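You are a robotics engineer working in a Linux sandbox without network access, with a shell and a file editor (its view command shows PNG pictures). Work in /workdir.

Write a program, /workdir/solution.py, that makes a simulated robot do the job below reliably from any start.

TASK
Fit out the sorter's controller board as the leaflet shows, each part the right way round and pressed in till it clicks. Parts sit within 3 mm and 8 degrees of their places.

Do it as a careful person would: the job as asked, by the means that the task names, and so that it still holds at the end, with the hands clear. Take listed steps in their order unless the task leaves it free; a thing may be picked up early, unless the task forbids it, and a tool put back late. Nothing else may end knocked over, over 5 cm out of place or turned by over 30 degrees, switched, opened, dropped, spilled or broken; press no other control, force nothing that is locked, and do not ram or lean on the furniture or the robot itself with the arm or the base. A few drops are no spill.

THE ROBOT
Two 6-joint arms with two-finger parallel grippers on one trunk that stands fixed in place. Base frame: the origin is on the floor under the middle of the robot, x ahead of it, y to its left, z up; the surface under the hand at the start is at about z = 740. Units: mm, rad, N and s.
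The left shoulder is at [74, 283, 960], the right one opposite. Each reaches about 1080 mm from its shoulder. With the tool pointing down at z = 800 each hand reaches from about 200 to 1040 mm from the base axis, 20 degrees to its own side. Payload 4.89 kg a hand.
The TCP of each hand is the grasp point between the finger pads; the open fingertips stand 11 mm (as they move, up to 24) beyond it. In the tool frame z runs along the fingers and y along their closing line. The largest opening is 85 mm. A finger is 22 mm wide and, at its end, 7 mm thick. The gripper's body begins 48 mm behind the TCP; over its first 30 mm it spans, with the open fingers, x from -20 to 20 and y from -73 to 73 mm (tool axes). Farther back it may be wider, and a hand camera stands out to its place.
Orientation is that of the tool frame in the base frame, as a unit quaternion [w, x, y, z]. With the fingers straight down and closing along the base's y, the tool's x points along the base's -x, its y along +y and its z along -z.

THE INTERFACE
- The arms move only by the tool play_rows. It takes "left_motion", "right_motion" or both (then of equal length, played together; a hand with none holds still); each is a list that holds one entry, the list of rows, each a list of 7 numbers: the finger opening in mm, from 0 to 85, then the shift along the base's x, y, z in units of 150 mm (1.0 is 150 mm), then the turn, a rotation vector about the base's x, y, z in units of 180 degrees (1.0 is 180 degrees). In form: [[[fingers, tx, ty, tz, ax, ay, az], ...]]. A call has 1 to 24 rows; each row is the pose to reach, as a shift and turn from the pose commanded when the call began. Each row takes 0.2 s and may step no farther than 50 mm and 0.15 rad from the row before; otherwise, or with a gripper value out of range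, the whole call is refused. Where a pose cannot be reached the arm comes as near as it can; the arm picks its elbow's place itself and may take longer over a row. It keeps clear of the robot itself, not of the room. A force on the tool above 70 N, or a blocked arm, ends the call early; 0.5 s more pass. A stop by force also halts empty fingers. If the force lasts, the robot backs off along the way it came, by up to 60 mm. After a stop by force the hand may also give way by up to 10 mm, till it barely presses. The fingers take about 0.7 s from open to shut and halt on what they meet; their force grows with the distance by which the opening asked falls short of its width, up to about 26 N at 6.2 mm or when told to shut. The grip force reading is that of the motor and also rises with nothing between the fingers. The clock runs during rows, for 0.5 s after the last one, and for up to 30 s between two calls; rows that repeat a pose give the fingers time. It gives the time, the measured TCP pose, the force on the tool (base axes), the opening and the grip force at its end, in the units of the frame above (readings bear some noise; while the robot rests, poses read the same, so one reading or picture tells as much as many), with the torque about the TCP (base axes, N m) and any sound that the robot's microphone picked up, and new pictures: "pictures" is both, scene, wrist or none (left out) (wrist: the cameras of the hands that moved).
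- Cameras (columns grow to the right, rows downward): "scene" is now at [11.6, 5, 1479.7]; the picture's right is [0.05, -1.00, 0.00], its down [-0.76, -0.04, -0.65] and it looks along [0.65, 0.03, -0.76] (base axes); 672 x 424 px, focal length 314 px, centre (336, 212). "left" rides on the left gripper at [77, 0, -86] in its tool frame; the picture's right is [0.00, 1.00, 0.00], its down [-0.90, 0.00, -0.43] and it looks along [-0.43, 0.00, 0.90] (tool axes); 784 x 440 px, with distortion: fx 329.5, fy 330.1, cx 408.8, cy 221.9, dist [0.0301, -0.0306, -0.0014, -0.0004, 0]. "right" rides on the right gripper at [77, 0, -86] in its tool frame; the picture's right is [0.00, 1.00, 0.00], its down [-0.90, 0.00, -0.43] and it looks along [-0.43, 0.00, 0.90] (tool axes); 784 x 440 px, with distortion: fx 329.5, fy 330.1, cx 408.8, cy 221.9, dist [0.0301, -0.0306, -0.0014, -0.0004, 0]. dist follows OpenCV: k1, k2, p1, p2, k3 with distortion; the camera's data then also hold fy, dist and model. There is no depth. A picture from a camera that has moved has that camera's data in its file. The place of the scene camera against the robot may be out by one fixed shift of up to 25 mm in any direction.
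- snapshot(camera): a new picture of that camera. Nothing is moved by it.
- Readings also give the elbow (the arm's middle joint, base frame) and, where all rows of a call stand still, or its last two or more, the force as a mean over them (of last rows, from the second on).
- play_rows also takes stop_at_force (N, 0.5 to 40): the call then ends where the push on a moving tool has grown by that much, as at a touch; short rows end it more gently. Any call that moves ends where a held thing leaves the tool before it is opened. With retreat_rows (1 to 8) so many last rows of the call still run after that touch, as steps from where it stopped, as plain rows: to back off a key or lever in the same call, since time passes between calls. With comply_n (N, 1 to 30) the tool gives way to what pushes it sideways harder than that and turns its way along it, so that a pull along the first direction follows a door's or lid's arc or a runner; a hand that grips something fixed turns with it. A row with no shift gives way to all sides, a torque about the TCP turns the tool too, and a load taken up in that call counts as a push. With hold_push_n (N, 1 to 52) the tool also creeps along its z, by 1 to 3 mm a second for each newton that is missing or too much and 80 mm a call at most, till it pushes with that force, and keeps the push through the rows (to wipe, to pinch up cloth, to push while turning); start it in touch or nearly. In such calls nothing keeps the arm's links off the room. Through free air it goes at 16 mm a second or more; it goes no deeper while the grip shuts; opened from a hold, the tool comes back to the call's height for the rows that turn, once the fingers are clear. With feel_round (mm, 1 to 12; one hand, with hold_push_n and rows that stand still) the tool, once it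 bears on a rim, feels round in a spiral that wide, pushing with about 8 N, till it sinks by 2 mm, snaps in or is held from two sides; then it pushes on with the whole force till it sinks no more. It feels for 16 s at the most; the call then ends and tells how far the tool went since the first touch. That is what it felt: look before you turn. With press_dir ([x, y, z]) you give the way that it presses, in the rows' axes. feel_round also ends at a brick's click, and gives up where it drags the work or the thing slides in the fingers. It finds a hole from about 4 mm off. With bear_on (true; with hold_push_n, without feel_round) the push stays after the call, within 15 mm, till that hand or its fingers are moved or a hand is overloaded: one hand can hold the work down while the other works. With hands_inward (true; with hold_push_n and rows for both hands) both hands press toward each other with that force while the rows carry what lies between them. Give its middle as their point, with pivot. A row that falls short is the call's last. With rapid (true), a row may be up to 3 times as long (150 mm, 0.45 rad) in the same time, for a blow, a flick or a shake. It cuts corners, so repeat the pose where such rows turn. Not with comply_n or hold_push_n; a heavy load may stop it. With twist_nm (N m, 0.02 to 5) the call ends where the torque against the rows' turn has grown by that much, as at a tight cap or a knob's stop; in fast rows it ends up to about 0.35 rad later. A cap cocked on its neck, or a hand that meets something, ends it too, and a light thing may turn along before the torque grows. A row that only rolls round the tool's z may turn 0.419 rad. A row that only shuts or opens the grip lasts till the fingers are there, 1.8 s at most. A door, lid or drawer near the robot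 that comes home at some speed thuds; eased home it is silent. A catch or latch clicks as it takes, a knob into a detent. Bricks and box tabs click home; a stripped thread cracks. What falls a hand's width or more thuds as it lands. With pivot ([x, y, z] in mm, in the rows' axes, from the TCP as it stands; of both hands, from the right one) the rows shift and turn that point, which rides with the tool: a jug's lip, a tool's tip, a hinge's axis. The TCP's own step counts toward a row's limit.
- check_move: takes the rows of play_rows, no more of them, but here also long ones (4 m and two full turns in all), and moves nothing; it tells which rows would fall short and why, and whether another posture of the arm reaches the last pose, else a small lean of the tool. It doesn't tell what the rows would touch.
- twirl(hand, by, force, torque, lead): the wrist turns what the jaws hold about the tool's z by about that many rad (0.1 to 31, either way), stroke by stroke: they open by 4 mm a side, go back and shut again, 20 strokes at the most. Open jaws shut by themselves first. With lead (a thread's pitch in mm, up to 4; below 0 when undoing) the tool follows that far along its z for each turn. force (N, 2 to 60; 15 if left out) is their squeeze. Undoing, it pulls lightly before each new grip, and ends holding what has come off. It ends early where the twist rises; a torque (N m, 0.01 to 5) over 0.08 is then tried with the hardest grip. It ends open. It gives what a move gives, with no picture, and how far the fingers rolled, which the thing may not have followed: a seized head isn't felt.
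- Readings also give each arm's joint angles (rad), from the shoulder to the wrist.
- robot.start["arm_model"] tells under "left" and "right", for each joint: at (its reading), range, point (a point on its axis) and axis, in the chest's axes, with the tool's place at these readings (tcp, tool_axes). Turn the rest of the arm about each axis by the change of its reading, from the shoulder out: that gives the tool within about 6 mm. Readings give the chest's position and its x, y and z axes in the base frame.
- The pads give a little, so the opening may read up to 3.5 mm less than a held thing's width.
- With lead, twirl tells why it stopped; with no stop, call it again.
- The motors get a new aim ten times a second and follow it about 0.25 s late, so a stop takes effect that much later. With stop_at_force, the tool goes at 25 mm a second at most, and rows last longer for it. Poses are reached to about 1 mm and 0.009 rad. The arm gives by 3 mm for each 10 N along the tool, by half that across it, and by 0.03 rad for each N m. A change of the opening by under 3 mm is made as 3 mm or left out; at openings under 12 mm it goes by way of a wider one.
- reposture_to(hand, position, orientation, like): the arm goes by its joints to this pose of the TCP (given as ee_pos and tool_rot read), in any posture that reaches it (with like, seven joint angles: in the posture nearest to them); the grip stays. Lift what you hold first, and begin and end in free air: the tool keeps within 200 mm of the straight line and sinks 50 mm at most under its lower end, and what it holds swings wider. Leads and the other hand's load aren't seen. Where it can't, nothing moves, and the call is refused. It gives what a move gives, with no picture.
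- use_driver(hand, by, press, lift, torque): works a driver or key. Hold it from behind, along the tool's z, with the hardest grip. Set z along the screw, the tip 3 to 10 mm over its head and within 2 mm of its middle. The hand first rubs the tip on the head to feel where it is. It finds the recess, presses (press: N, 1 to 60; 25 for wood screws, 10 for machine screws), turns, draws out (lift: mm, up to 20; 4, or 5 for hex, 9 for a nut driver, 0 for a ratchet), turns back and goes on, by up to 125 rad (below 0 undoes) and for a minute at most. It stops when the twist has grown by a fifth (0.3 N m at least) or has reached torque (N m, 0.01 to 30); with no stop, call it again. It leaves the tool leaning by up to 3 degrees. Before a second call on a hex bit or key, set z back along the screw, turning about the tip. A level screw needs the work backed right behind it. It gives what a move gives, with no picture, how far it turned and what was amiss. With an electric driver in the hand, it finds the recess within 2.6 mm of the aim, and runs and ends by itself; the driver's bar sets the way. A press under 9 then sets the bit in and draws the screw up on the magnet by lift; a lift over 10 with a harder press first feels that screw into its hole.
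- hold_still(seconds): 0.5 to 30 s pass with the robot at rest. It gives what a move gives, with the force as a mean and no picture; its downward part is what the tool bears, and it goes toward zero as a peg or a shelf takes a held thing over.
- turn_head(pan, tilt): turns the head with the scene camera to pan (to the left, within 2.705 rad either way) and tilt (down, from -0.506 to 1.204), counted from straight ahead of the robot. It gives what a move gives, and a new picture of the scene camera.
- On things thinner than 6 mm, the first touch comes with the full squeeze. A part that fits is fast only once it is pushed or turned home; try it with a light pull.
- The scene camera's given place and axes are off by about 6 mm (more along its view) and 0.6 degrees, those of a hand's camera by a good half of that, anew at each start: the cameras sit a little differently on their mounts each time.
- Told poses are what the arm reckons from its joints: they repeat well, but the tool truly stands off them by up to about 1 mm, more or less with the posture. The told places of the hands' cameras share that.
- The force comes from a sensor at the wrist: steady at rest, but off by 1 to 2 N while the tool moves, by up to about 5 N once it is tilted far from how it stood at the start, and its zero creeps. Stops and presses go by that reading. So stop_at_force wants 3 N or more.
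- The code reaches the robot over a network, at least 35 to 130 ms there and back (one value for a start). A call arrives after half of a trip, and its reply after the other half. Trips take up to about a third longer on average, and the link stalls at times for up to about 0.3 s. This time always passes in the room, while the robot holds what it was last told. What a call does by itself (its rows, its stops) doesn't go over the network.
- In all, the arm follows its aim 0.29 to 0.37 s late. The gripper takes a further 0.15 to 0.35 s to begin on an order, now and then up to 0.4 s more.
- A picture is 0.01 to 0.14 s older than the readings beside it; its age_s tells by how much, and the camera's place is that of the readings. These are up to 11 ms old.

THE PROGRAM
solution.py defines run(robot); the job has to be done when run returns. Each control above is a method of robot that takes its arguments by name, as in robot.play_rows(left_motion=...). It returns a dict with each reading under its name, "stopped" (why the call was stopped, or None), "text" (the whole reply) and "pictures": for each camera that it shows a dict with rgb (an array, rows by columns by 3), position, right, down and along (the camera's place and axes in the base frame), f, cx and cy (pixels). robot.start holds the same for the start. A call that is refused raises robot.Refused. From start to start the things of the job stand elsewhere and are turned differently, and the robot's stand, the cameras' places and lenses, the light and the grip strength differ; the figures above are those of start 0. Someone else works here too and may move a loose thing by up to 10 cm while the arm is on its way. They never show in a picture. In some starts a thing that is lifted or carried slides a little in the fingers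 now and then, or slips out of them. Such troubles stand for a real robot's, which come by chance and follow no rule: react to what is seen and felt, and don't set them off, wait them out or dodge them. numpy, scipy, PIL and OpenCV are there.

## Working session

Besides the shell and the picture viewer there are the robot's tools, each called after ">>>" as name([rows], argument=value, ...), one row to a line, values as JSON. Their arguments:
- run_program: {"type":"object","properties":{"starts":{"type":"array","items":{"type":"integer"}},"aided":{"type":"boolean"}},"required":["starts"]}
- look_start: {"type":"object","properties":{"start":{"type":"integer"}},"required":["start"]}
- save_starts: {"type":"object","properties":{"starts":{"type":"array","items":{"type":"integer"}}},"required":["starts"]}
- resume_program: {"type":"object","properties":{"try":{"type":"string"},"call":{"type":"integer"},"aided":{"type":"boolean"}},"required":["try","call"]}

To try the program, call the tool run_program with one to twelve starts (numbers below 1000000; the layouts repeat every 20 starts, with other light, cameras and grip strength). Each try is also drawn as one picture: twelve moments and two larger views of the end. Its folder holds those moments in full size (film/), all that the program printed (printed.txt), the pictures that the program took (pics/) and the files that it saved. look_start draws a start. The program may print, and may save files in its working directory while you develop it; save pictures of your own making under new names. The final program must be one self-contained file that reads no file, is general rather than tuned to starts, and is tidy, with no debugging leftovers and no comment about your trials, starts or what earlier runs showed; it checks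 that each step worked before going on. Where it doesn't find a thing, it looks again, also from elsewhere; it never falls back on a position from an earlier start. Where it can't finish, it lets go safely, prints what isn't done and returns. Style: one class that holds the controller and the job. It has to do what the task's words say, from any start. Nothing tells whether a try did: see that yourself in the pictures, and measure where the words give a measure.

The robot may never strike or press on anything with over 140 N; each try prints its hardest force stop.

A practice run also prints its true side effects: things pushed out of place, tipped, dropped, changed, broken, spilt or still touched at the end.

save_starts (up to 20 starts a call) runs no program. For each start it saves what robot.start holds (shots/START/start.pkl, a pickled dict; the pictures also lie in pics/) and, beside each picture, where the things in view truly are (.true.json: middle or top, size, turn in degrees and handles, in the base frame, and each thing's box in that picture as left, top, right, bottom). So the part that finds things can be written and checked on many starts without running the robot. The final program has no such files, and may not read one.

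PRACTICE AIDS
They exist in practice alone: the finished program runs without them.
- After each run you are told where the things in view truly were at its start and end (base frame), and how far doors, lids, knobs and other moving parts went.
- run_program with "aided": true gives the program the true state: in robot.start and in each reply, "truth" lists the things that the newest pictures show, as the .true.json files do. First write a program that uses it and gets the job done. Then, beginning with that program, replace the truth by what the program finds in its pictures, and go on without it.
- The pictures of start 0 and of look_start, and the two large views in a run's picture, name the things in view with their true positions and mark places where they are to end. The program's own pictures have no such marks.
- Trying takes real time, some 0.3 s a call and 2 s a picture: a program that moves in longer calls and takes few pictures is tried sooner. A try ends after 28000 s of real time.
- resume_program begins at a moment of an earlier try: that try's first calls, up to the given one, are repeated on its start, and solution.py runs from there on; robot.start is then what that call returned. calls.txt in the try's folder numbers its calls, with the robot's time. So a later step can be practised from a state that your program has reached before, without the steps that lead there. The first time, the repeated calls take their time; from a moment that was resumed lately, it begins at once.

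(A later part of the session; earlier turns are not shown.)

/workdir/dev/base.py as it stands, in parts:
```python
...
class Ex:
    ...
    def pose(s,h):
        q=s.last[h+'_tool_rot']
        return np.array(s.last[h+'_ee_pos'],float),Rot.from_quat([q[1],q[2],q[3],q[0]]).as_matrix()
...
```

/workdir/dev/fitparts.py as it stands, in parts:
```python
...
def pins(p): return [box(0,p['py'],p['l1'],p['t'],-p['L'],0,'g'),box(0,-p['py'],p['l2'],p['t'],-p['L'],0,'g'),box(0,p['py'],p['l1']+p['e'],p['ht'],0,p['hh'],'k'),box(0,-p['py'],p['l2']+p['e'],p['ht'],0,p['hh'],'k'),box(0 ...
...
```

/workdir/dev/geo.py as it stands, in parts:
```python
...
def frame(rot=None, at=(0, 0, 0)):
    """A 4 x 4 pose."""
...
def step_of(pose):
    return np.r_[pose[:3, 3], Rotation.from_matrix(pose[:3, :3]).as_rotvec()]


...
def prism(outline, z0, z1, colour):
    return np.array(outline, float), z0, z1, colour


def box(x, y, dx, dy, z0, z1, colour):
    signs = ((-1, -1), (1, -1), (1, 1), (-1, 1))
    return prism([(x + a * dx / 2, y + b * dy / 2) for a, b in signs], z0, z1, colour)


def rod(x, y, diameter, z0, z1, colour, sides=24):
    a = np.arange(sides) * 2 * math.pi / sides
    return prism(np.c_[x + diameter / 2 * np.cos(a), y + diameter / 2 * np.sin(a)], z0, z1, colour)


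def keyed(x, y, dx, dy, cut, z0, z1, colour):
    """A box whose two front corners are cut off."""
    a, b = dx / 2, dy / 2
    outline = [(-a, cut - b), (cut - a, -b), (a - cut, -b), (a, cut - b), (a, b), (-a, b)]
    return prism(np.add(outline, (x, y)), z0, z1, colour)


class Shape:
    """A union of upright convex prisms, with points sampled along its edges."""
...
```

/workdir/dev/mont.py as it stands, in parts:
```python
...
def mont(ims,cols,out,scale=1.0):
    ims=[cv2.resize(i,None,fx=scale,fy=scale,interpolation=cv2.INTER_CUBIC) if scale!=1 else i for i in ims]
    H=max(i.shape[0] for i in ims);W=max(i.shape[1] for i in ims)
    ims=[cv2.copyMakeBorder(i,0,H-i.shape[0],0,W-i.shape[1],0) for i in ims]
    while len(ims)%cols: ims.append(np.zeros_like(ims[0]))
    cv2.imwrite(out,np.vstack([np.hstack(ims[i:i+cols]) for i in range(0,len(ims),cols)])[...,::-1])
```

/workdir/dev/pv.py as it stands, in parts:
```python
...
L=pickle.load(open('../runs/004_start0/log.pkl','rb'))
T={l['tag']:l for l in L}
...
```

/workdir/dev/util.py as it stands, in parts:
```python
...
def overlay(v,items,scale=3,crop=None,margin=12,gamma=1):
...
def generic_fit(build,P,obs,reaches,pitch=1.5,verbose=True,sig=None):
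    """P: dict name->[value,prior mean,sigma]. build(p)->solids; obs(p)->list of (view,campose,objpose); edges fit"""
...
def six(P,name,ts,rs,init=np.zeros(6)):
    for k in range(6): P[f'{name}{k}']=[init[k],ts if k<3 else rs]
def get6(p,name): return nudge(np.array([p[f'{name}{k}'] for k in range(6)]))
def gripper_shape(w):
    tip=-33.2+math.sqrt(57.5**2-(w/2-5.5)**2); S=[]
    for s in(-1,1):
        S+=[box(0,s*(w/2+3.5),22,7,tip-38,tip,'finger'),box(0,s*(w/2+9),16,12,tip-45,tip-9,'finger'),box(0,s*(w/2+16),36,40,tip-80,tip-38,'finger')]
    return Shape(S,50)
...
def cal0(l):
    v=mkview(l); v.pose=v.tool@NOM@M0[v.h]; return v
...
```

```bash
cd /workdir; python - <<'E'
import json
for c in ['scene','left','right']:
    d=json.load(open(f'shots/0/pics/000_{c}.true.json'))
    for t in d['things']: print(c,t)
E
cat dev/mont.py dev/pv.py dev/fitboard4.py; ls runs runs/004_start0
```

```text
scene {'name': 'blue relay', 'centre': [547.0, 346.0, 758.0], 'size': [24.0, 20.0, 30.0], 'yaw': 166.0, 'tilt': 90, 'foot_top_z': [748.0, 768.0], 'box': [217, 224, 231, 236]}
scene {'name': 'orange relay', 'centre': [786.0, 277.0, 758.0], 'size': [24.0, 20.0, 30.0], 'yaw': 162.0, 'tilt': 90, 'foot_top_z': [748.0, 768.0], 'box': [259, 169, 270, 180]}
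scene {'name': 'blue relay', 'centre': [772.0, -264.0, 758.0], 'size': [24.0, 20.0, 30.0], 'yaw': 72.0, 'tilt': 90, 'foot_top_z': [748.0, 768.0], 'box': [423, 177, 433, 187]}
scene {'name': 'orange relay', 'centre': [726.0, 211.0, 758.0], 'size': [24.0, 20.0, 30.0], 'yaw': -107.0, 'tilt': 90, 'foot_top_z': [748.0, 768.0], 'box': [276, 184, 286, 194]}
scene {'name': 'yellow fuse', 'centre': [780.0, 142.0, 750.0], 'size': [20.0, 6.0, 22.0], 'yaw': 133.0, 'tilt': 86, 'foot_top_z': [747.0, 754.0], 'box': [301, 175, 309, 182]}
scene {'name': 'red fuse', 'centre': [535.0, -262.0, 750.0], 'size': [20.0, 6.0, 22.0], 'yaw': -121.0, 'tilt': 86, 'foot_top_z': [747.0, 754.0], 'box': [433, 239, 442, 248]}
scene {'name': 'purple fuse', 'centre': [683.0, -133.0, 750.0], 'size': [20.0, 6.0, 22.0], 'yaw': 165.0, 'tilt': 86, 'foot_top_z': [747.0, 754.0]}
scene {'name': 'red driver board', 'centre': [768.0, 426.0, 752.0], 'size': [22.0, 20.0, 28.0], 'yaw': -169.0, 'tilt': 115, 'foot_top_z': [735.0, 768.0], 'box': [216, 174, 225, 183]}
scene {'name': 'red driver board', 'centre': [697.0, -221.0, 758.0], 'size': [22.0, 20.0, 28.0], 'yaw': 95.0, 'tilt': 112, 'foot_top_z': [743.0, 772.0], 'box': [413, 195, 421, 203]}
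scene {'name': 'processor board', 'centre': [617.0, -131.0, 757.0], 'size': [54.0, 26.0, 19.0], 'yaw': 110.0, 'tilt': 0, 'foot_top_z': [748.0, 767.0], 'box': [380, 211, 400, 224]}
scene {'name': 'display board', 'centre': [655.0, 265.0, 759.0], 'size': [40.0, 29.0, 18.0], 'yaw': -90.0, 'tilt': 0, 'foot_top_z': [749.0, 768.0], 'box': [253, 198, 267, 207]}
scene {'name': 'short terminal plug', 'centre': [540.0, 398.0, 754.0], 'size': [15.0, 13.0, 23.0], 'yaw': -60.0, 'tilt': 90, 'foot_top_z': [748.0, 761.0], 'box': [204, 228, 211, 237]}
scene {'name': 'long terminal plug', 'centre': [530.0, -216.0, 754.0], 'size': [25.0, 13.0, 23.0], 'yaw': -116.0, 'tilt': 90, 'foot_top_z': [748.0, 761.0], 'box': [416, 238, 427, 249]}
scene {'name': 'short terminal plug', 'centre': [525.0, -94.0, 754.0], 'size': [15.0, 13.0, 23.0], 'yaw': 152.0, 'tilt': 90, 'foot_top_z': [748.0, 761.0], 'box': [373, 238, 383, 247]}
scene {'name': 'medium terminal plug', 'centre': [621.0, 218.0, 754.0], 'size': [20.0, 13.0, 23.0], 'yaw': 22.0, 'tilt': 90, 'foot_top_z': [748.0, 761.0], 'box': [269, 209, 278, 217]}
scene {'name': 'black buzzer', 'centre': [743.0, -97.0, 758.0], 'size': [18.0, 18.0, 20.0], 'yaw': 5.0, 'tilt': 0, 'foot_top_z': [748.0, 768.0], 'box': [374, 183, 380, 190]}
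left {'name': 'blue relay', 'centre': [547.0, 346.0, 758.0], 'size': [24.0, 20.0, 30.0], 'yaw': 166.0, 'tilt': 90, 'foot_top_z': [748.0, 768.0], 'box': [399, 67, 431, 98]}
left {'name': 'orange relay', 'centre': [786.0, 277.0, 758.0], 'size': [24.0, 20.0, 30.0], 'yaw': 162.0, 'tilt': 90, 'foot_top_z': [748.0, 768.0], 'box': [350, 261, 375, 287]}
left {'name': 'blue relay', 'centre': [772.0, -264.0, 758.0], 'size': [24.0, 20.0, 30.0], 'yaw': 72.0, 'tilt': 90, 'foot_top_z': [748.0, 768.0], 'box': [-32, 250, -5, 277]}
left {'name': 'orange relay', 'centre': [726.0, 211.0, 758.0], 'size': [24.0, 20.0, 30.0], 'yaw': -107.0, 'tilt': 90, 'foot_top_z': [748.0, 768.0], 'box': [296, 219, 320, 247]}
left {'name': 'yellow fuse', 'centre': [780.0, 142.0, 750.0], 'size': [20.0, 6.0, 22.0], 'yaw': 133.0, 'tilt': 86, 'foot_top_z': [747.0, 754.0], 'box': [253, 257, 275, 277]}
left {'name': 'red fuse', 'centre': [535.0, -262.0, 750.0], 'size': [20.0, 6.0, 22.0], 'yaw': -121.0, 'tilt': 86, 'foot_top_z': [747.0, 754.0]}
left {'name': 'purple fuse', 'centre': [683.0, -133.0, 750.0], 'size': [20.0, 6.0, 22.0], 'yaw': 165.0, 'tilt': 86, 'foot_top_z': [747.0, 754.0], 'box': [24, 194, 44, 211]}
left {'name': 'red driver board', 'centre': [768.0, 426.0, 752.0], 'size': [22.0, 20.0, 28.0], 'yaw': -169.0, 'tilt': 115, 'foot_top_z': [735.0, 768.0], 'box': [460, 249, 484, 270]}
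left {'name': 'red driver board', 'centre': [697.0, -221.0, 758.0], 'size': [22.0, 20.0, 28.0], 'yaw': 95.0, 'tilt': 112, 'foot_top_z': [743.0, 772.0], 'box': [-36, 201, -7, 224]}
left {'name': 'processor board', 'centre': [617.0, -131.0, 757.0], 'size': [54.0, 26.0, 19.0], 'yaw': 110.0, 'tilt': 0, 'foot_top_z': [748.0, 767.0], 'box': [-18, 132, 29, 171]}
left {'name': 'display board', 'centre': [655.0, 265.0, 759.0], 'size': [40.0, 29.0, 18.0], 'yaw': -90.0, 'tilt': 0, 'foot_top_z': [749.0, 768.0], 'box': [326, 171, 363, 194]}
left {'name': 'short terminal plug', 'centre': [540.0, 398.0, 754.0], 'size': [15.0, 13.0, 23.0], 'yaw': -60.0, 'tilt': 90, 'foot_top_z': [748.0, 761.0], 'box': [451, 59, 474, 88]}
left {'name': 'long terminal plug', 'centre': [530.0, -216.0, 754.0], 'size': [25.0, 13.0, 23.0], 'yaw': -116.0, 'tilt': 90, 'foot_top_z': [748.0, 761.0]}
left {'name': 'short terminal plug', 'centre': [525.0, -94.0, 754.0], 'size': [15.0, 13.0, 23.0], 'yaw': 152.0, 'tilt': 90, 'foot_top_z': [748.0, 761.0], 'box': [-5, 53, 22, 80]}
left {'name': 'medium terminal plug', 'centre': [621.0, 218.0, 754.0], 'size': [20.0, 13.0, 23.0], 'yaw': 22.0, 'tilt': 90, 'foot_top_z': [748.0, 761.0], 'box': [287, 141, 315, 165]}
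left {'name': 'black buzzer', 'centre': [743.0, -97.0, 758.0], 'size': [18.0, 18.0, 20.0], 'yaw': 5.0, 'tilt': 0, 'foot_top_z': [748.0, 768.0], 'box': [60, 238, 82, 255]}
right {'name': 'blue relay', 'centre': [547.0, 346.0, 758.0], 'size': [24.0, 20.0, 30.0], 'yaw': 166.0, 'tilt': 90, 'foot_top_z': [748.0, 768.0]}
right {'name': 'orange relay', 'centre': [786.0, 277.0, 758.0], 'size': [24.0, 20.0, 30.0], 'yaw': 162.0, 'tilt': 90, 'foot_top_z': [748.0, 768.0], 'box': [842, 209, 852, 233]}
right {'name': 'blue relay', 'centre': [772.0, -264.0, 758.0], 'size': [24.0, 20.0, 30.0], 'yaw': 72.0, 'tilt': 90, 'foot_top_z': [748.0, 768.0], 'box': [373, 197, 402, 232]}
right {'name': 'orange relay', 'centre': [726.0, 211.0, 758.0], 'size': [24.0, 20.0, 30.0], 'yaw': -107.0, 'tilt': 90, 'foot_top_z': [748.0, 768.0], 'box': [823, 152, 852, 187]}
right {'name': 'yellow fuse', 'centre': [780.0, 142.0, 750.0], 'size': [20.0, 6.0, 22.0], 'yaw': 133.0, 'tilt': 86, 'foot_top_z': [747.0, 754.0], 'box': [751, 204, 776, 228]}
right {'name': 'red fuse', 'centre': [535.0, -262.0, 750.0], 'size': [20.0, 6.0, 22.0], 'yaw': -121.0, 'tilt': 86, 'foot_top_z': [747.0, 754.0]}
right {'name': 'purple fuse', 'centre': [683.0, -133.0, 750.0], 'size': [20.0, 6.0, 22.0], 'yaw': 165.0, 'tilt': 86, 'foot_top_z': [747.0, 754.0], 'box': [510, 112, 541, 137]}
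right {'name': 'red driver board', 'centre': [768.0, 426.0, 752.0], 'size': [22.0, 20.0, 28.0], 'yaw': -169.0, 'tilt': 115, 'foot_top_z': [735.0, 768.0]}
right {'name': 'red driver board', 'centre': [697.0, -221.0, 758.0], 'size': [22.0, 20.0, 28.0], 'yaw': 95.0, 'tilt': 112, 'foot_top_z': [743.0, 772.0], 'box': [420, 122, 445, 156]}
right {'name': 'processor board', 'centre': [617.0, -131.0, 757.0], 'size': [54.0, 26.0, 19.0], 'yaw': 110.0, 'tilt': 0, 'foot_top_z': [748.0, 767.0], 'box': [509, 11, 580, 71]}
right {'name': 'display board', 'centre': [655.0, 265.0, 759.0], 'size': [40.0, 29.0, 18.0], 'yaw': -90.0, 'tilt': 0, 'foot_top_z': [749.0, 768.0]}
right {'name': 'short terminal plug', 'centre': [540.0, 398.0, 754.0], 'size': [15.0, 13.0, 23.0], 'yaw': -60.0, 'tilt': 90, 'foot_top_z': [748.0, 761.0]}
right {'name': 'long terminal plug', 'centre': [530.0, -216.0, 754.0], 'size': [25.0, 13.0, 23.0], 'yaw': -116.0, 'tilt': 90, 'foot_top_z': [748.0, 761.0]}
right {'name': 'short terminal plug', 'centre': [525.0, -94.0, 754.0], 'size': [15.0, 13.0, 23.0], 'yaw': 152.0, 'tilt': 90, 'foot_top_z': [748.0, 761.0]}
right {'name': 'medium terminal plug', 'centre': [621.0, 218.0, 754.0], 'size': [20.0, 13.0, 23.0], 'yaw': 22.0, 'tilt': 90, 'foot_top_z': [748.0, 761.0]}
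right {'name': 'black buzzer', 'centre': [743.0, -97.0, 758.0], 'size': [18.0, 18.0, 20.0], 'yaw': 5.0, 'tilt': 0, 'foot_top_z': [748.0, 768.0], 'box': [544, 176, 567, 197]}
import cv2,numpy as np,pickle,sys
def mont(ims,cols,out,scale=1.0):
    ims=[cv2.resize(i,None,fx=scale,fy=scale,interpolation=cv2.INTER_CUBIC) if scale!=1 else i for i in ims]
    H=max(i.shape[0] for i in ims);W=max(i.shape[1] for i in ims)
    ims=[cv2.copyMakeBorder(i,0,H-i.shape[0],0,W-i.shape[1],0) for i in ims]
    while len(ims)%cols: ims.append(np.zeros_like(ims[0]))
    cv2.imwrite(out,np.vstack([np.hstack(ims[i:i+cols]) for i in range(0,len(ims),cols)])[...,::-1])
from util import *
L=pickle.load(open('../runs/004_start0/log.pkl','rb'))
T={l['tag']:l for l in L}
def toolof(l,h):
    r=l['read'];q=r[h+'_tool_rot'];return frame(Rotation.from_quat([q[1],q[2],q[3],q[0]]).as_matrix(),r[h+'_ee_pos'])
def other(h): return 'left' if h=='right' else 'right'
if __name__=='__main__':
  import sys
  ims=[]
  for n in sys.argv[1:]:
    for r in (-90,0,90,45):
        l=T['%s_%d'%(n,r)];v=cal0(l);A=toolof(l,other(l['h']))
        e=apply(inverse(A),v.eye);a=math.degrees(math.atan2(e[1],e[0])); a=round(a/45)*45
        F=A@turn('z',a)@frame(np.array([[0,1,0],[0,0,1],[1,0,0]]).T)
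        w=32 if n in('cpu','display') else 21
        res=2*w/380
        im=ortho(v,F,0,-w,w,42-w*1.6,42,res); im=(255*(im/255.)**.6).astype(np.uint8)
        im=ticks(im,-w,w,42-w*1.6,42,res,5); cv2.putText(im,'%s az%d'%(n,a),(250,im.shape[0]-8),0,.45,(0,255,255)); ims.append(im)
  mont(ims,4,'../pics/a.png')
from util import *
L=pickle.load(open('../runs/003_start0/log.pkl','rb'))[10:22]+pickle.load(open('../runs/004_start0/log.pkl','rb'))[:16]
V=[mkview(l) for l in L]; G=gripper_shape(85)
for v in V: v.blockers=[(G,v.tool)]
CB,x=pickle.load(open('ba1.pkl','rb'))
Q={k:[v,2] for k,v in dict(H=9,pw=260,ph=160,pt=1.6,mw=268,mh=168,mz=-11,mat=-22,matw=690,math=290,maty=25,hz=-13,g=6.5,shz=11,shd=6,kz=-3,cx=0,cy=0).items()}
SO={'relay':(26,22),'buz':(16,16),'fuse':(24,10),'cpu':(52,28),'dis':(26,30),'drv':(25,23),'ps':(19.4,13),'pm':(24.4,13),'pl':(29.4,13)}
SK=[('relay',-105,52),('relay',-63,52),('relay',-21,52),('relay',21,52),('buz',65,52),('fuse',109,60),('fuse',109,28),('fuse',109,-4),('cpu',-91,2),('dis',-23,2),('drv',29,2),('drv',71,2),('ps',-105,-50),('pl',-61,-50),('ps',-15,-50),('pm',29,-50)]
HO=[('relay',-305,85,0),('relay',-245,85,1),('relay',-185,85,0),('drv',-305,10,1),('dis',-205,10,0),('fuse',-305,-65,0),('ps',-245,-65,0),('pm',-185,-65,1),('buz',185,85,0),('relay',245,85,0),('drv',305,85,0),('cpu',200,10,0),('pl',295,10,0),('fuse',185,-65,0),('ps',245,-65,1),('fuse',305,-65,1)]
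for i in range(len(HO)): Q[f'hx{i}']=[HO[i][1],2];Q[f'hy{i}']=[HO[i][2],2]
def build(p):
    H=-p['H']
    S=[box(p['cx'],p['cy'],p['pw'],p['ph'],H-p['pt'],H,'pcb'),box(p['cx'],p['cy'],p['mw'],p['mh'],p['mat'],p['mz'],'m'),box(0,p['maty'],p['matw'],p['math'],p['mat']-8,p['mat'],'m')]
    S+=[box(x,y,*SO[k],H,0,'k') for k,x,y in SK]+[box(91,-50,14,14,H,0,'m'),rod(91,-50,p['shd'],0,p['shz'],'m')]
    S+=[box(p[f'hx{i}'],p[f'hy{i}'],*(np.array(SO[k])[::-1 if r else 1]+p['g']),p['mat'],p['hz'],'p') for i,(k,x,y,r) in enumerate(HO)]
    return S
six(Q,'B',1,0.003,np.array([1.1,1.6,8.8,0,0,0]))
def ob(p): return [(v,C,get6(p,'B')) for v,C in zip(V,CB)]
for r in([4,3,3,2],[2,2,1.5,1.5]):
    p,s=generic_fit(build,Q,ob,r,pitch=2)
    for k in p:Q[k][0]=p[k]
print({k:round(float(v),4 if k[0]=='B' else 2) for k,v in p.items()})
sh=Shape(build(p),1.5);O=ob(p)
mont([overlay(V[i],[(sh,O[i][2])],2,crop=(40,0,784,330)) for i in(26,12)],1,'../pics/a.png')
runs:
002_start1
003_start0
004_start0

runs/004_start0:
calls.txt
film
film.png
log.pkl
pics
printed.txt
solution.py
```

>>> look_start(start=0)

```text
clock: 0.0
left_ee_pos: [611.1, 339.9, 1039.6]
left_tool_rot: [-0.001, 0.0, 1.0, 0.0]
left_ft_force: [0.0, 0.0, 0.0]
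left_torque: [0.0, 0.0, 0.0]
left_width: 85.2
left_grip_force: 0.1
left_joint angles: [-0.098, 0.145, 0.0, 1.681, 1.824, 1.571, -0.098]
left_elbow: [122.2, 419.0, 1380.9]
right_ee_pos: [704.8, -245.4, 989.5]
right_tool_rot: [0.0, 0.0, 1.0, 0.0]
right_ft_force: [0.0, 0.0, 0.0]
right_torque: [0.0, 0.0, 0.0]
right_width: 85.2
right_grip_force: 0.0
right_joint angles: [0.063, 0.436, 0.0, 1.429, 1.866, 1.571, 0.063]
right_elbow: [239.1, -402.0, 1345.0]
chest position: [0.1, -0.1, 960.0]
chest axes: [[1.0, 0.0, 0.0], [0.0, 1.0, 0.0], [0.0, 0.0, 1.0]]
head pan, tilt: [0.051, 0.86]
pictures: runs/005_start0/pics/000_scene.png, runs/005_start0/pics/000_right.png, runs/005_start0/pics/000_left.png
```

```bash
cd /workdir; ls runs/005_start0/pics; python - <<'E'
import cv2
a=cv2.imread('runs/005_start0/pics/000_scene.png'); print(a.shape)
E
ls runs/004_start0/film; sed -n 1,30p runs/004_start0/printed.txt | cut -c1-300; sed -n 1,20p runs/004_start0/calls.txt
```

```text
000_left.json
000_left.png
000_right.json
000_right.png
000_scene.json
000_scene.png
(424, 672, 3)
00_0s.png
01_26s.png
02_49s.png
03_75s.png
04_101s.png
05_130s.png
06_164s.png
07_208s.png
08_261s.png
09_324s.png
10_405s.png
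11_473s.png
pre {'ee_pos': [419.9, 200.3, 771.9], 'ft_force': [0.3, 0.8, 0.7], 'mean force': [0.46, 0.02, 0.36], 'torque': [-0.1, 0.07, 0.01], 'width': 0.0, 'grip_force': 18.7}
STOP stopped in row 10 (left hand): the force on the tool changed by as much as was asked; the commanded pose now lies on the row's line, as far along as the tool got
touch 0 {'ee_pos': [419.9, 200.1, 763.8], 'ft_force': [0.2, 0.1, 0.4], 'torque': [-0.01, 0.03, 0.0], 'width': 0.0, 'grip_force': 18.6}
clock: 7.2
left_ee_pos: [419.9, 200.1, 763.8]
left_tool_rot: [-0.001, -0.001, 1.0, -0.001]
left_ft_force: [0.2, 0.1, 0.4]
left_torque: [-0.01, 0.03, 0.0]
left_width: 0.0
left_grip_force: 18.6
left_joint angles: [0.223, 0.328, 0.0, 2.384, 2.712, 1.567, 0.225]
left_elbow: [192.0, 382.9, 1362.0]
right_ee_pos: [480.0, -299.5, 950.2]
right_tool_rot: [0.0, 0.0, 1.0, 0.0]
right_ft_force: [0.4, -0.3, -0.1]
right_torque: [0.04, 0.03, 0.0]
right_width: 85.2
right_grip_force: 0.0
right_joint angles: [-0.031, -0.061, 0.0, 2.143, 2.082, 1.571, -0.033]
right_elbow: [34.2, -412.1, 1384.1]
left joints allow a turn about the tool's z of: [3.142, -2.793]
chest position: [0.1, -0.1, 960.0]
chest axes: [[1.0, 0.0, 0.0], [0.0, 1.0, 0.0], [0.0, 0.0, 1.0]]
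head pan, tilt: [0.051, 0.86]
stopped in row 10 (left hand): the force on the tool changed by as much as was asked; the commanded pose now lies on the row's line, as far along as the tool got
rest {'ee_pos': [419.9, 200.1, 763.8], 'ft_force': [0.3, 0.1, 0.5], 'mean force': [0.29, 0.18, 0.52], 'torque': [0.0, 0.06, 0.0], 'width': 0.0, 'grip_force': 18.3}
pre {'ee_pos': [420.1, 200.3, 772.1], 'ft_force': [-0.3, -0.3, 0.5], 'mean force': [0.14, -0.21, 0.25], 'torque': [0.07, -0.02, 0.03], 'width': 30.0, 'grip_force': 0.0}
STOP stopped in row 11 (left hand): the force on the tool changed by as much as was asked; the commanded pose now lies on the row's line, as far along as the tool got
touch 30 {'ee_pos': [420.4, 199.8, 763.5], 'ft_force': [0.4, 0.0, 0.8], 'torque': [-0.01, 0.07, 0.01], 'width': 30.0, 'grip_force': 0.0}

1 2.1 s play_rows
2 4.6 s play_rows
3 7.2 s play_rows
4 8.2 s hold_still
5 9.1 s play_rows
6 10.6 s play_rows
7 13.4 s play_rows
8 14.4 s hold_still
9 15.3 s play_rows
10 17.0 s play_rows
11 19.7 s play_rows
12 22.6 s play_rows
13 23.6 s hold_still
14 24.5 s play_rows
15 26.0 s play_rows
16 28.7 s play_rows
17 29.7 s hold_still
18 30.6 s play_rows
19 32.5 s play_rows
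20 35.0 s play_rows
```

View /workdir/runs/005_start0/pics/000_scene.png

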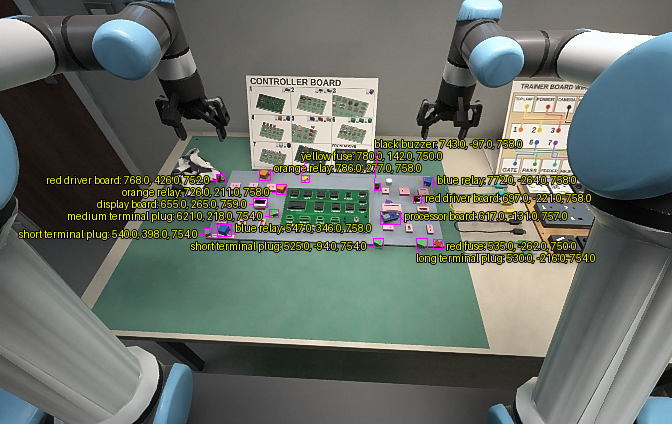

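```bash
cd /workdir/dev; python - <<'E'
from pv import *
ims=[L[i]['pic']['rgb'][::-1,::-1] for i in (0,5)]+[T[n+'_above']['pic']['rgb'][::-1,::-1] for n in ('relay','fuse','driver','knob')]
mont(ims,2,'../pics/a.png')
E
```

```text
(no output)
```

View /workdir/pics/a.png

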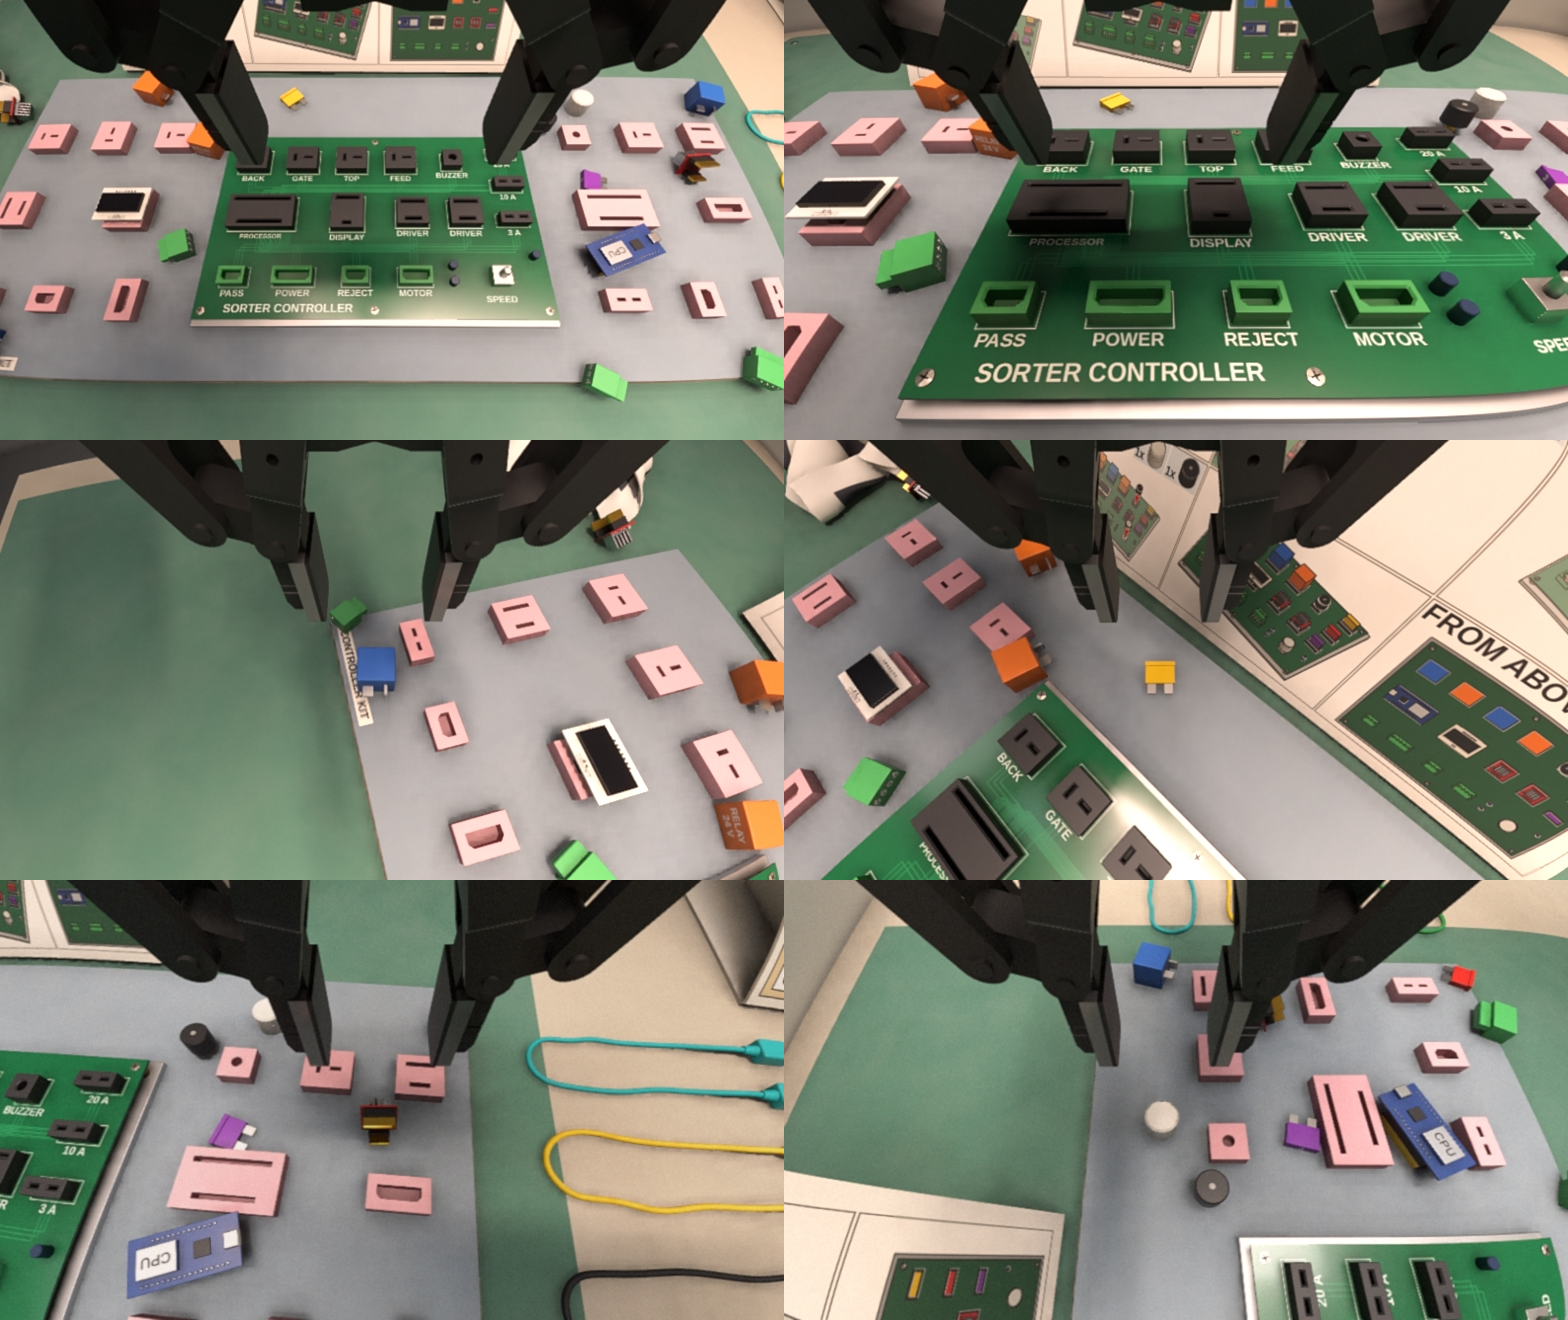

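```bash
cd /workdir/dev; cat > models.py <<'E'
from geo import *

# ---------------------------------------------------------------- the kit

PIN = 7.0


def relay(colour):
    return [box(0, 0, 23.8, 19.8, 0, 22.9, colour),
            box(-6, 0, 1.2, 6.1, -PIN, 0, 'steel'), box(5, 0, 6.3, 1.2, -PIN, 0, 'steel')]


def fuse(colour):
    return [box(0, 0, 19, 4.4, 0, 12.4, colour), box(0, 0, 20, 6, 12.4, 15, colour)] \
        + [box(x, 0, 5.2, 1.3, -PIN, 0, 'steel') for x in (-5.5, 5.5)]


def plug(ways):
    width, places = 5.08 * ways, 5.08 * (np.arange(ways) - (ways - 1) / 2)
    return [box(0, -1.5, width, 13, 0, 16, 'green'), keyed(0, 0, width - 1.4, 7.4, 2.5, -PIN, 0, 'green')] \
        + [box(x, -7.95, 3.3, 0.25, 4, 8.4, 'hole') for x in places] \
        + [rod(x, 1.5, 3.6, 15.9, 16.15, 'steel', 10) for x in places]


def module(colour, width, depth, row, back, front):
    """A small circuit board on a long and a short row of pins."""
    return [box(0, 0, width, depth, 7, 8.6, colour)] \
        + [box(0, y, n + 0.7, 2.8, 0, 7, 'black') for y, n in ((row, back), (-row, front))] \
        + [box(0, y, n, 2.1, -PIN, 0, 'brass') for y, n in ((row, back), (-row, front))]


SOLIDS = {
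    'display': module('white', 40, 29, 11, 18, 6) + [box(0, 0, 34, 17, 8.6, 10.5, 'black')],
    'processor': module('navy', 54, 26, 10, 44, 34)
    + [box(11.5, 0, 19, 14.2, 8.6, 11.8, 'tin'), box(-23.5, 0, 7, 8, 8.6, 11.7, 'tin'),
       box(-8.8, 0, 7.8, 7.8, 8.6, 10.1, 'black')],
    'driver': module('red', 22, 20, 7.5, 18, 12) + [box(0, 0, 13.7, 11, 8.6, 11.2, 'tin')]
    + [box(3.1 * i, 0, 1.3, 11, 11.2, 21, 'tin') for i in range(-2, 3)],
    'blue relay': relay('blue'), 'orange relay': relay('orange'),
    'yellow fuse': fuse('yellow'), 'red fuse': fuse('red'), 'purple fuse': fuse('purple'),
    'short plug': plug(3), 'medium plug': plug(4), 'long plug': plug(5),
    'knob': [rod(0, 0, 20, 0, 16, 'white')],
    'buzzer': [rod(0, 0, 17.6, 0, 13, 'black'), rod(0, 0, 5, -PIN, 0, 'brass', 12)],
}
SHAPES = {name: Shape(solids, 1.0) for name, solids in SOLIDS.items()}

SOCKET_TOP, BOARD_TOP, HOLDER_TOP, TABLE = 21.6, 12.6, 10.0, -8.0
PLACES = [('display', -22, 2), ('processor', -90, 2), ('driver', 30, 2), ('driver', 72, 2),
          ('blue relay', -104, 52), ('orange relay', -62, 52), ('blue relay', -20, 52), ('orange relay', 22, 52),
          ('yellow fuse', 110, 60), ('red fuse', 110, 28), ('purple fuse', 110, -4),
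          ('short plug', -104, -50), ('long plug', -60, -50), ('short plug', -14, -50), ('medium plug', 30, -50),
          ('knob', 92, -50), ('buzzer', 66, 52)]
FOOTPRINTS = {'display': (26, 30), 'processor': (52, 28), 'driver': (25, 23), 'relay': (26, 22), 'fuse': (24, 10),
              'short plug': (19.4, 13), 'medium plug': (24.4, 13), 'long plug': (29.4, 13),
              'knob': (14, 14), 'buzzer': (16, 16)}
HOLDERS = [('relay', -305, 85, 0), ('relay', -245, 85, 90), ('relay', -185, 85, 0), ('driver', -305, 10, 90),
           ('display', -205, 10, 0), ('fuse', -305, -65, 0), ('short plug', -245, -65, 0),
           ('medium plug', -185, -65, 90), ('buzzer', 185, 85, 0), ('relay', 245, 85, 0), ('driver', 305, 85, 0),
           ('processor', 200, 10, 0), ('long plug', 295, 10, 0), ('fuse', 185, -65, 0),
           ('short plug', 245, -65, 90), ('fuse', 305, -65, 90)]


def footprint(name):
    return FOOTPRINTS.get(name) or FOOTPRINTS[name.split()[-1]]


def slots(name, x, y):
    """The dark openings in a socket's top: each is its pin with some play."""
    if name == 'knob':
        return [rod(x, y, 6, SOCKET_TOP, SOCKET_TOP + 11.4, 'steel', 12)]
    found = []
    for outline, z0, _, _ in SOLIDS[name]:
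        if z0 < 0:
            middle, half = (outline.max(0) + outline.min(0)) / 2, np.ptp(outline, axis=0) / 2
            wide = middle + (outline - middle) * (half + 0.75) / half
            found.append(prism(wide + (x, y), SOCKET_TOP - 0.1, SOCKET_TOP + 0.12, 'hole'))
    return found


BOARD_SOLIDS = [box(0, 0, 260, 160, BOARD_TOP - 1.6, BOARD_TOP, 'board')] \
    + [box(x, y, *footprint(name), BOARD_TOP, SOCKET_TOP,
           'green' if 'plug' in name else 'tin' if name == 'knob' else 'black') for name, x, y in PLACES] \
    + [solid for place in PLACES for solid in slots(*place)]
HOLDER_SOLIDS = [box(x, y, *np.add(footprint(name), 6)[::-1 if turned else 1], 0, HOLDER_TOP, 'pink')
                 for name, x, y, turned in HOLDERS]
BOARD = Shape(BOARD_SOLIDS, 2.0)
E
cat > t1.py <<'E'
from pv import *
from models import *
K0=frame(np.array([[0,-1,0],[1,0,0],[0,0,1.]]).T,(645,60,748))
G=gripper_shape(85); out={}
for h,ls in(('left',L[:8]),('right',L[8:16])):
    V=[cal0(l) for l in ls]; C=[v.pose.copy() for v in V]
    for v in V: v.blockers=[(G,v.tool)]
    Q={};six(Q,'B',3,.01)
    for r in([6,5,4,3],[3,2,2,1.5]):
        p,s=generic_fit(lambda p:BOARD_SOLIDS,Q,lambda p:[(v,c,K0@get6(p,'B')) for v,c in zip(V,C)],r,pitch=2)
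        for k in p:Q[k][0]=p[k]
    K=K0@get6(p,'B'); print(h,np.round(step_of(get6(p,'B')),4),K[:3,3]); out[h]=K
mont([overlay(V[i],[(BOARD,K)],2,crop=(40,0,784,330)) for i in(5,6)],1,'../pics/a.png')
pickle.dump(out,open('K0.pkl','wb'))
E
time python t1.py
```

```text
reach 6 n 16480 med 0.389
reach 5 n 16490 med 0.371
reach 4 n 16438 med 0.366
reach 3 n 16307 med 0.36
reach 3 n 16313 med 0.36
reach 2 n 15959 med 0.35
reach 2 n 15952 med 0.35
reach 1.5 n 15545 med 0.341
left [-7.956e-01  8.880e-02  1.272e-01 -1.300e-03  3.000e-04 -3.000e-04] [645.08881434  60.79559228 748.12718007]
reach 6 n 15926 med 0.359
reach 5 n 15873 med 0.358
reach 4 n 15834 med 0.355
reach 3 n 15717 med 0.35
reach 3 n 15725 med 0.349
reach 2 n 15363 med 0.337
reach 2 n 15360 med 0.337
reach 1.5 n 14988 med 0.327
right [-0.0388  0.1618  0.1703  0.0003  0.0005 -0.0004] [645.16182848  60.03878132 748.17033384]
real	0m3.396s
user	0m6.210s
sys	0m0.226s
```

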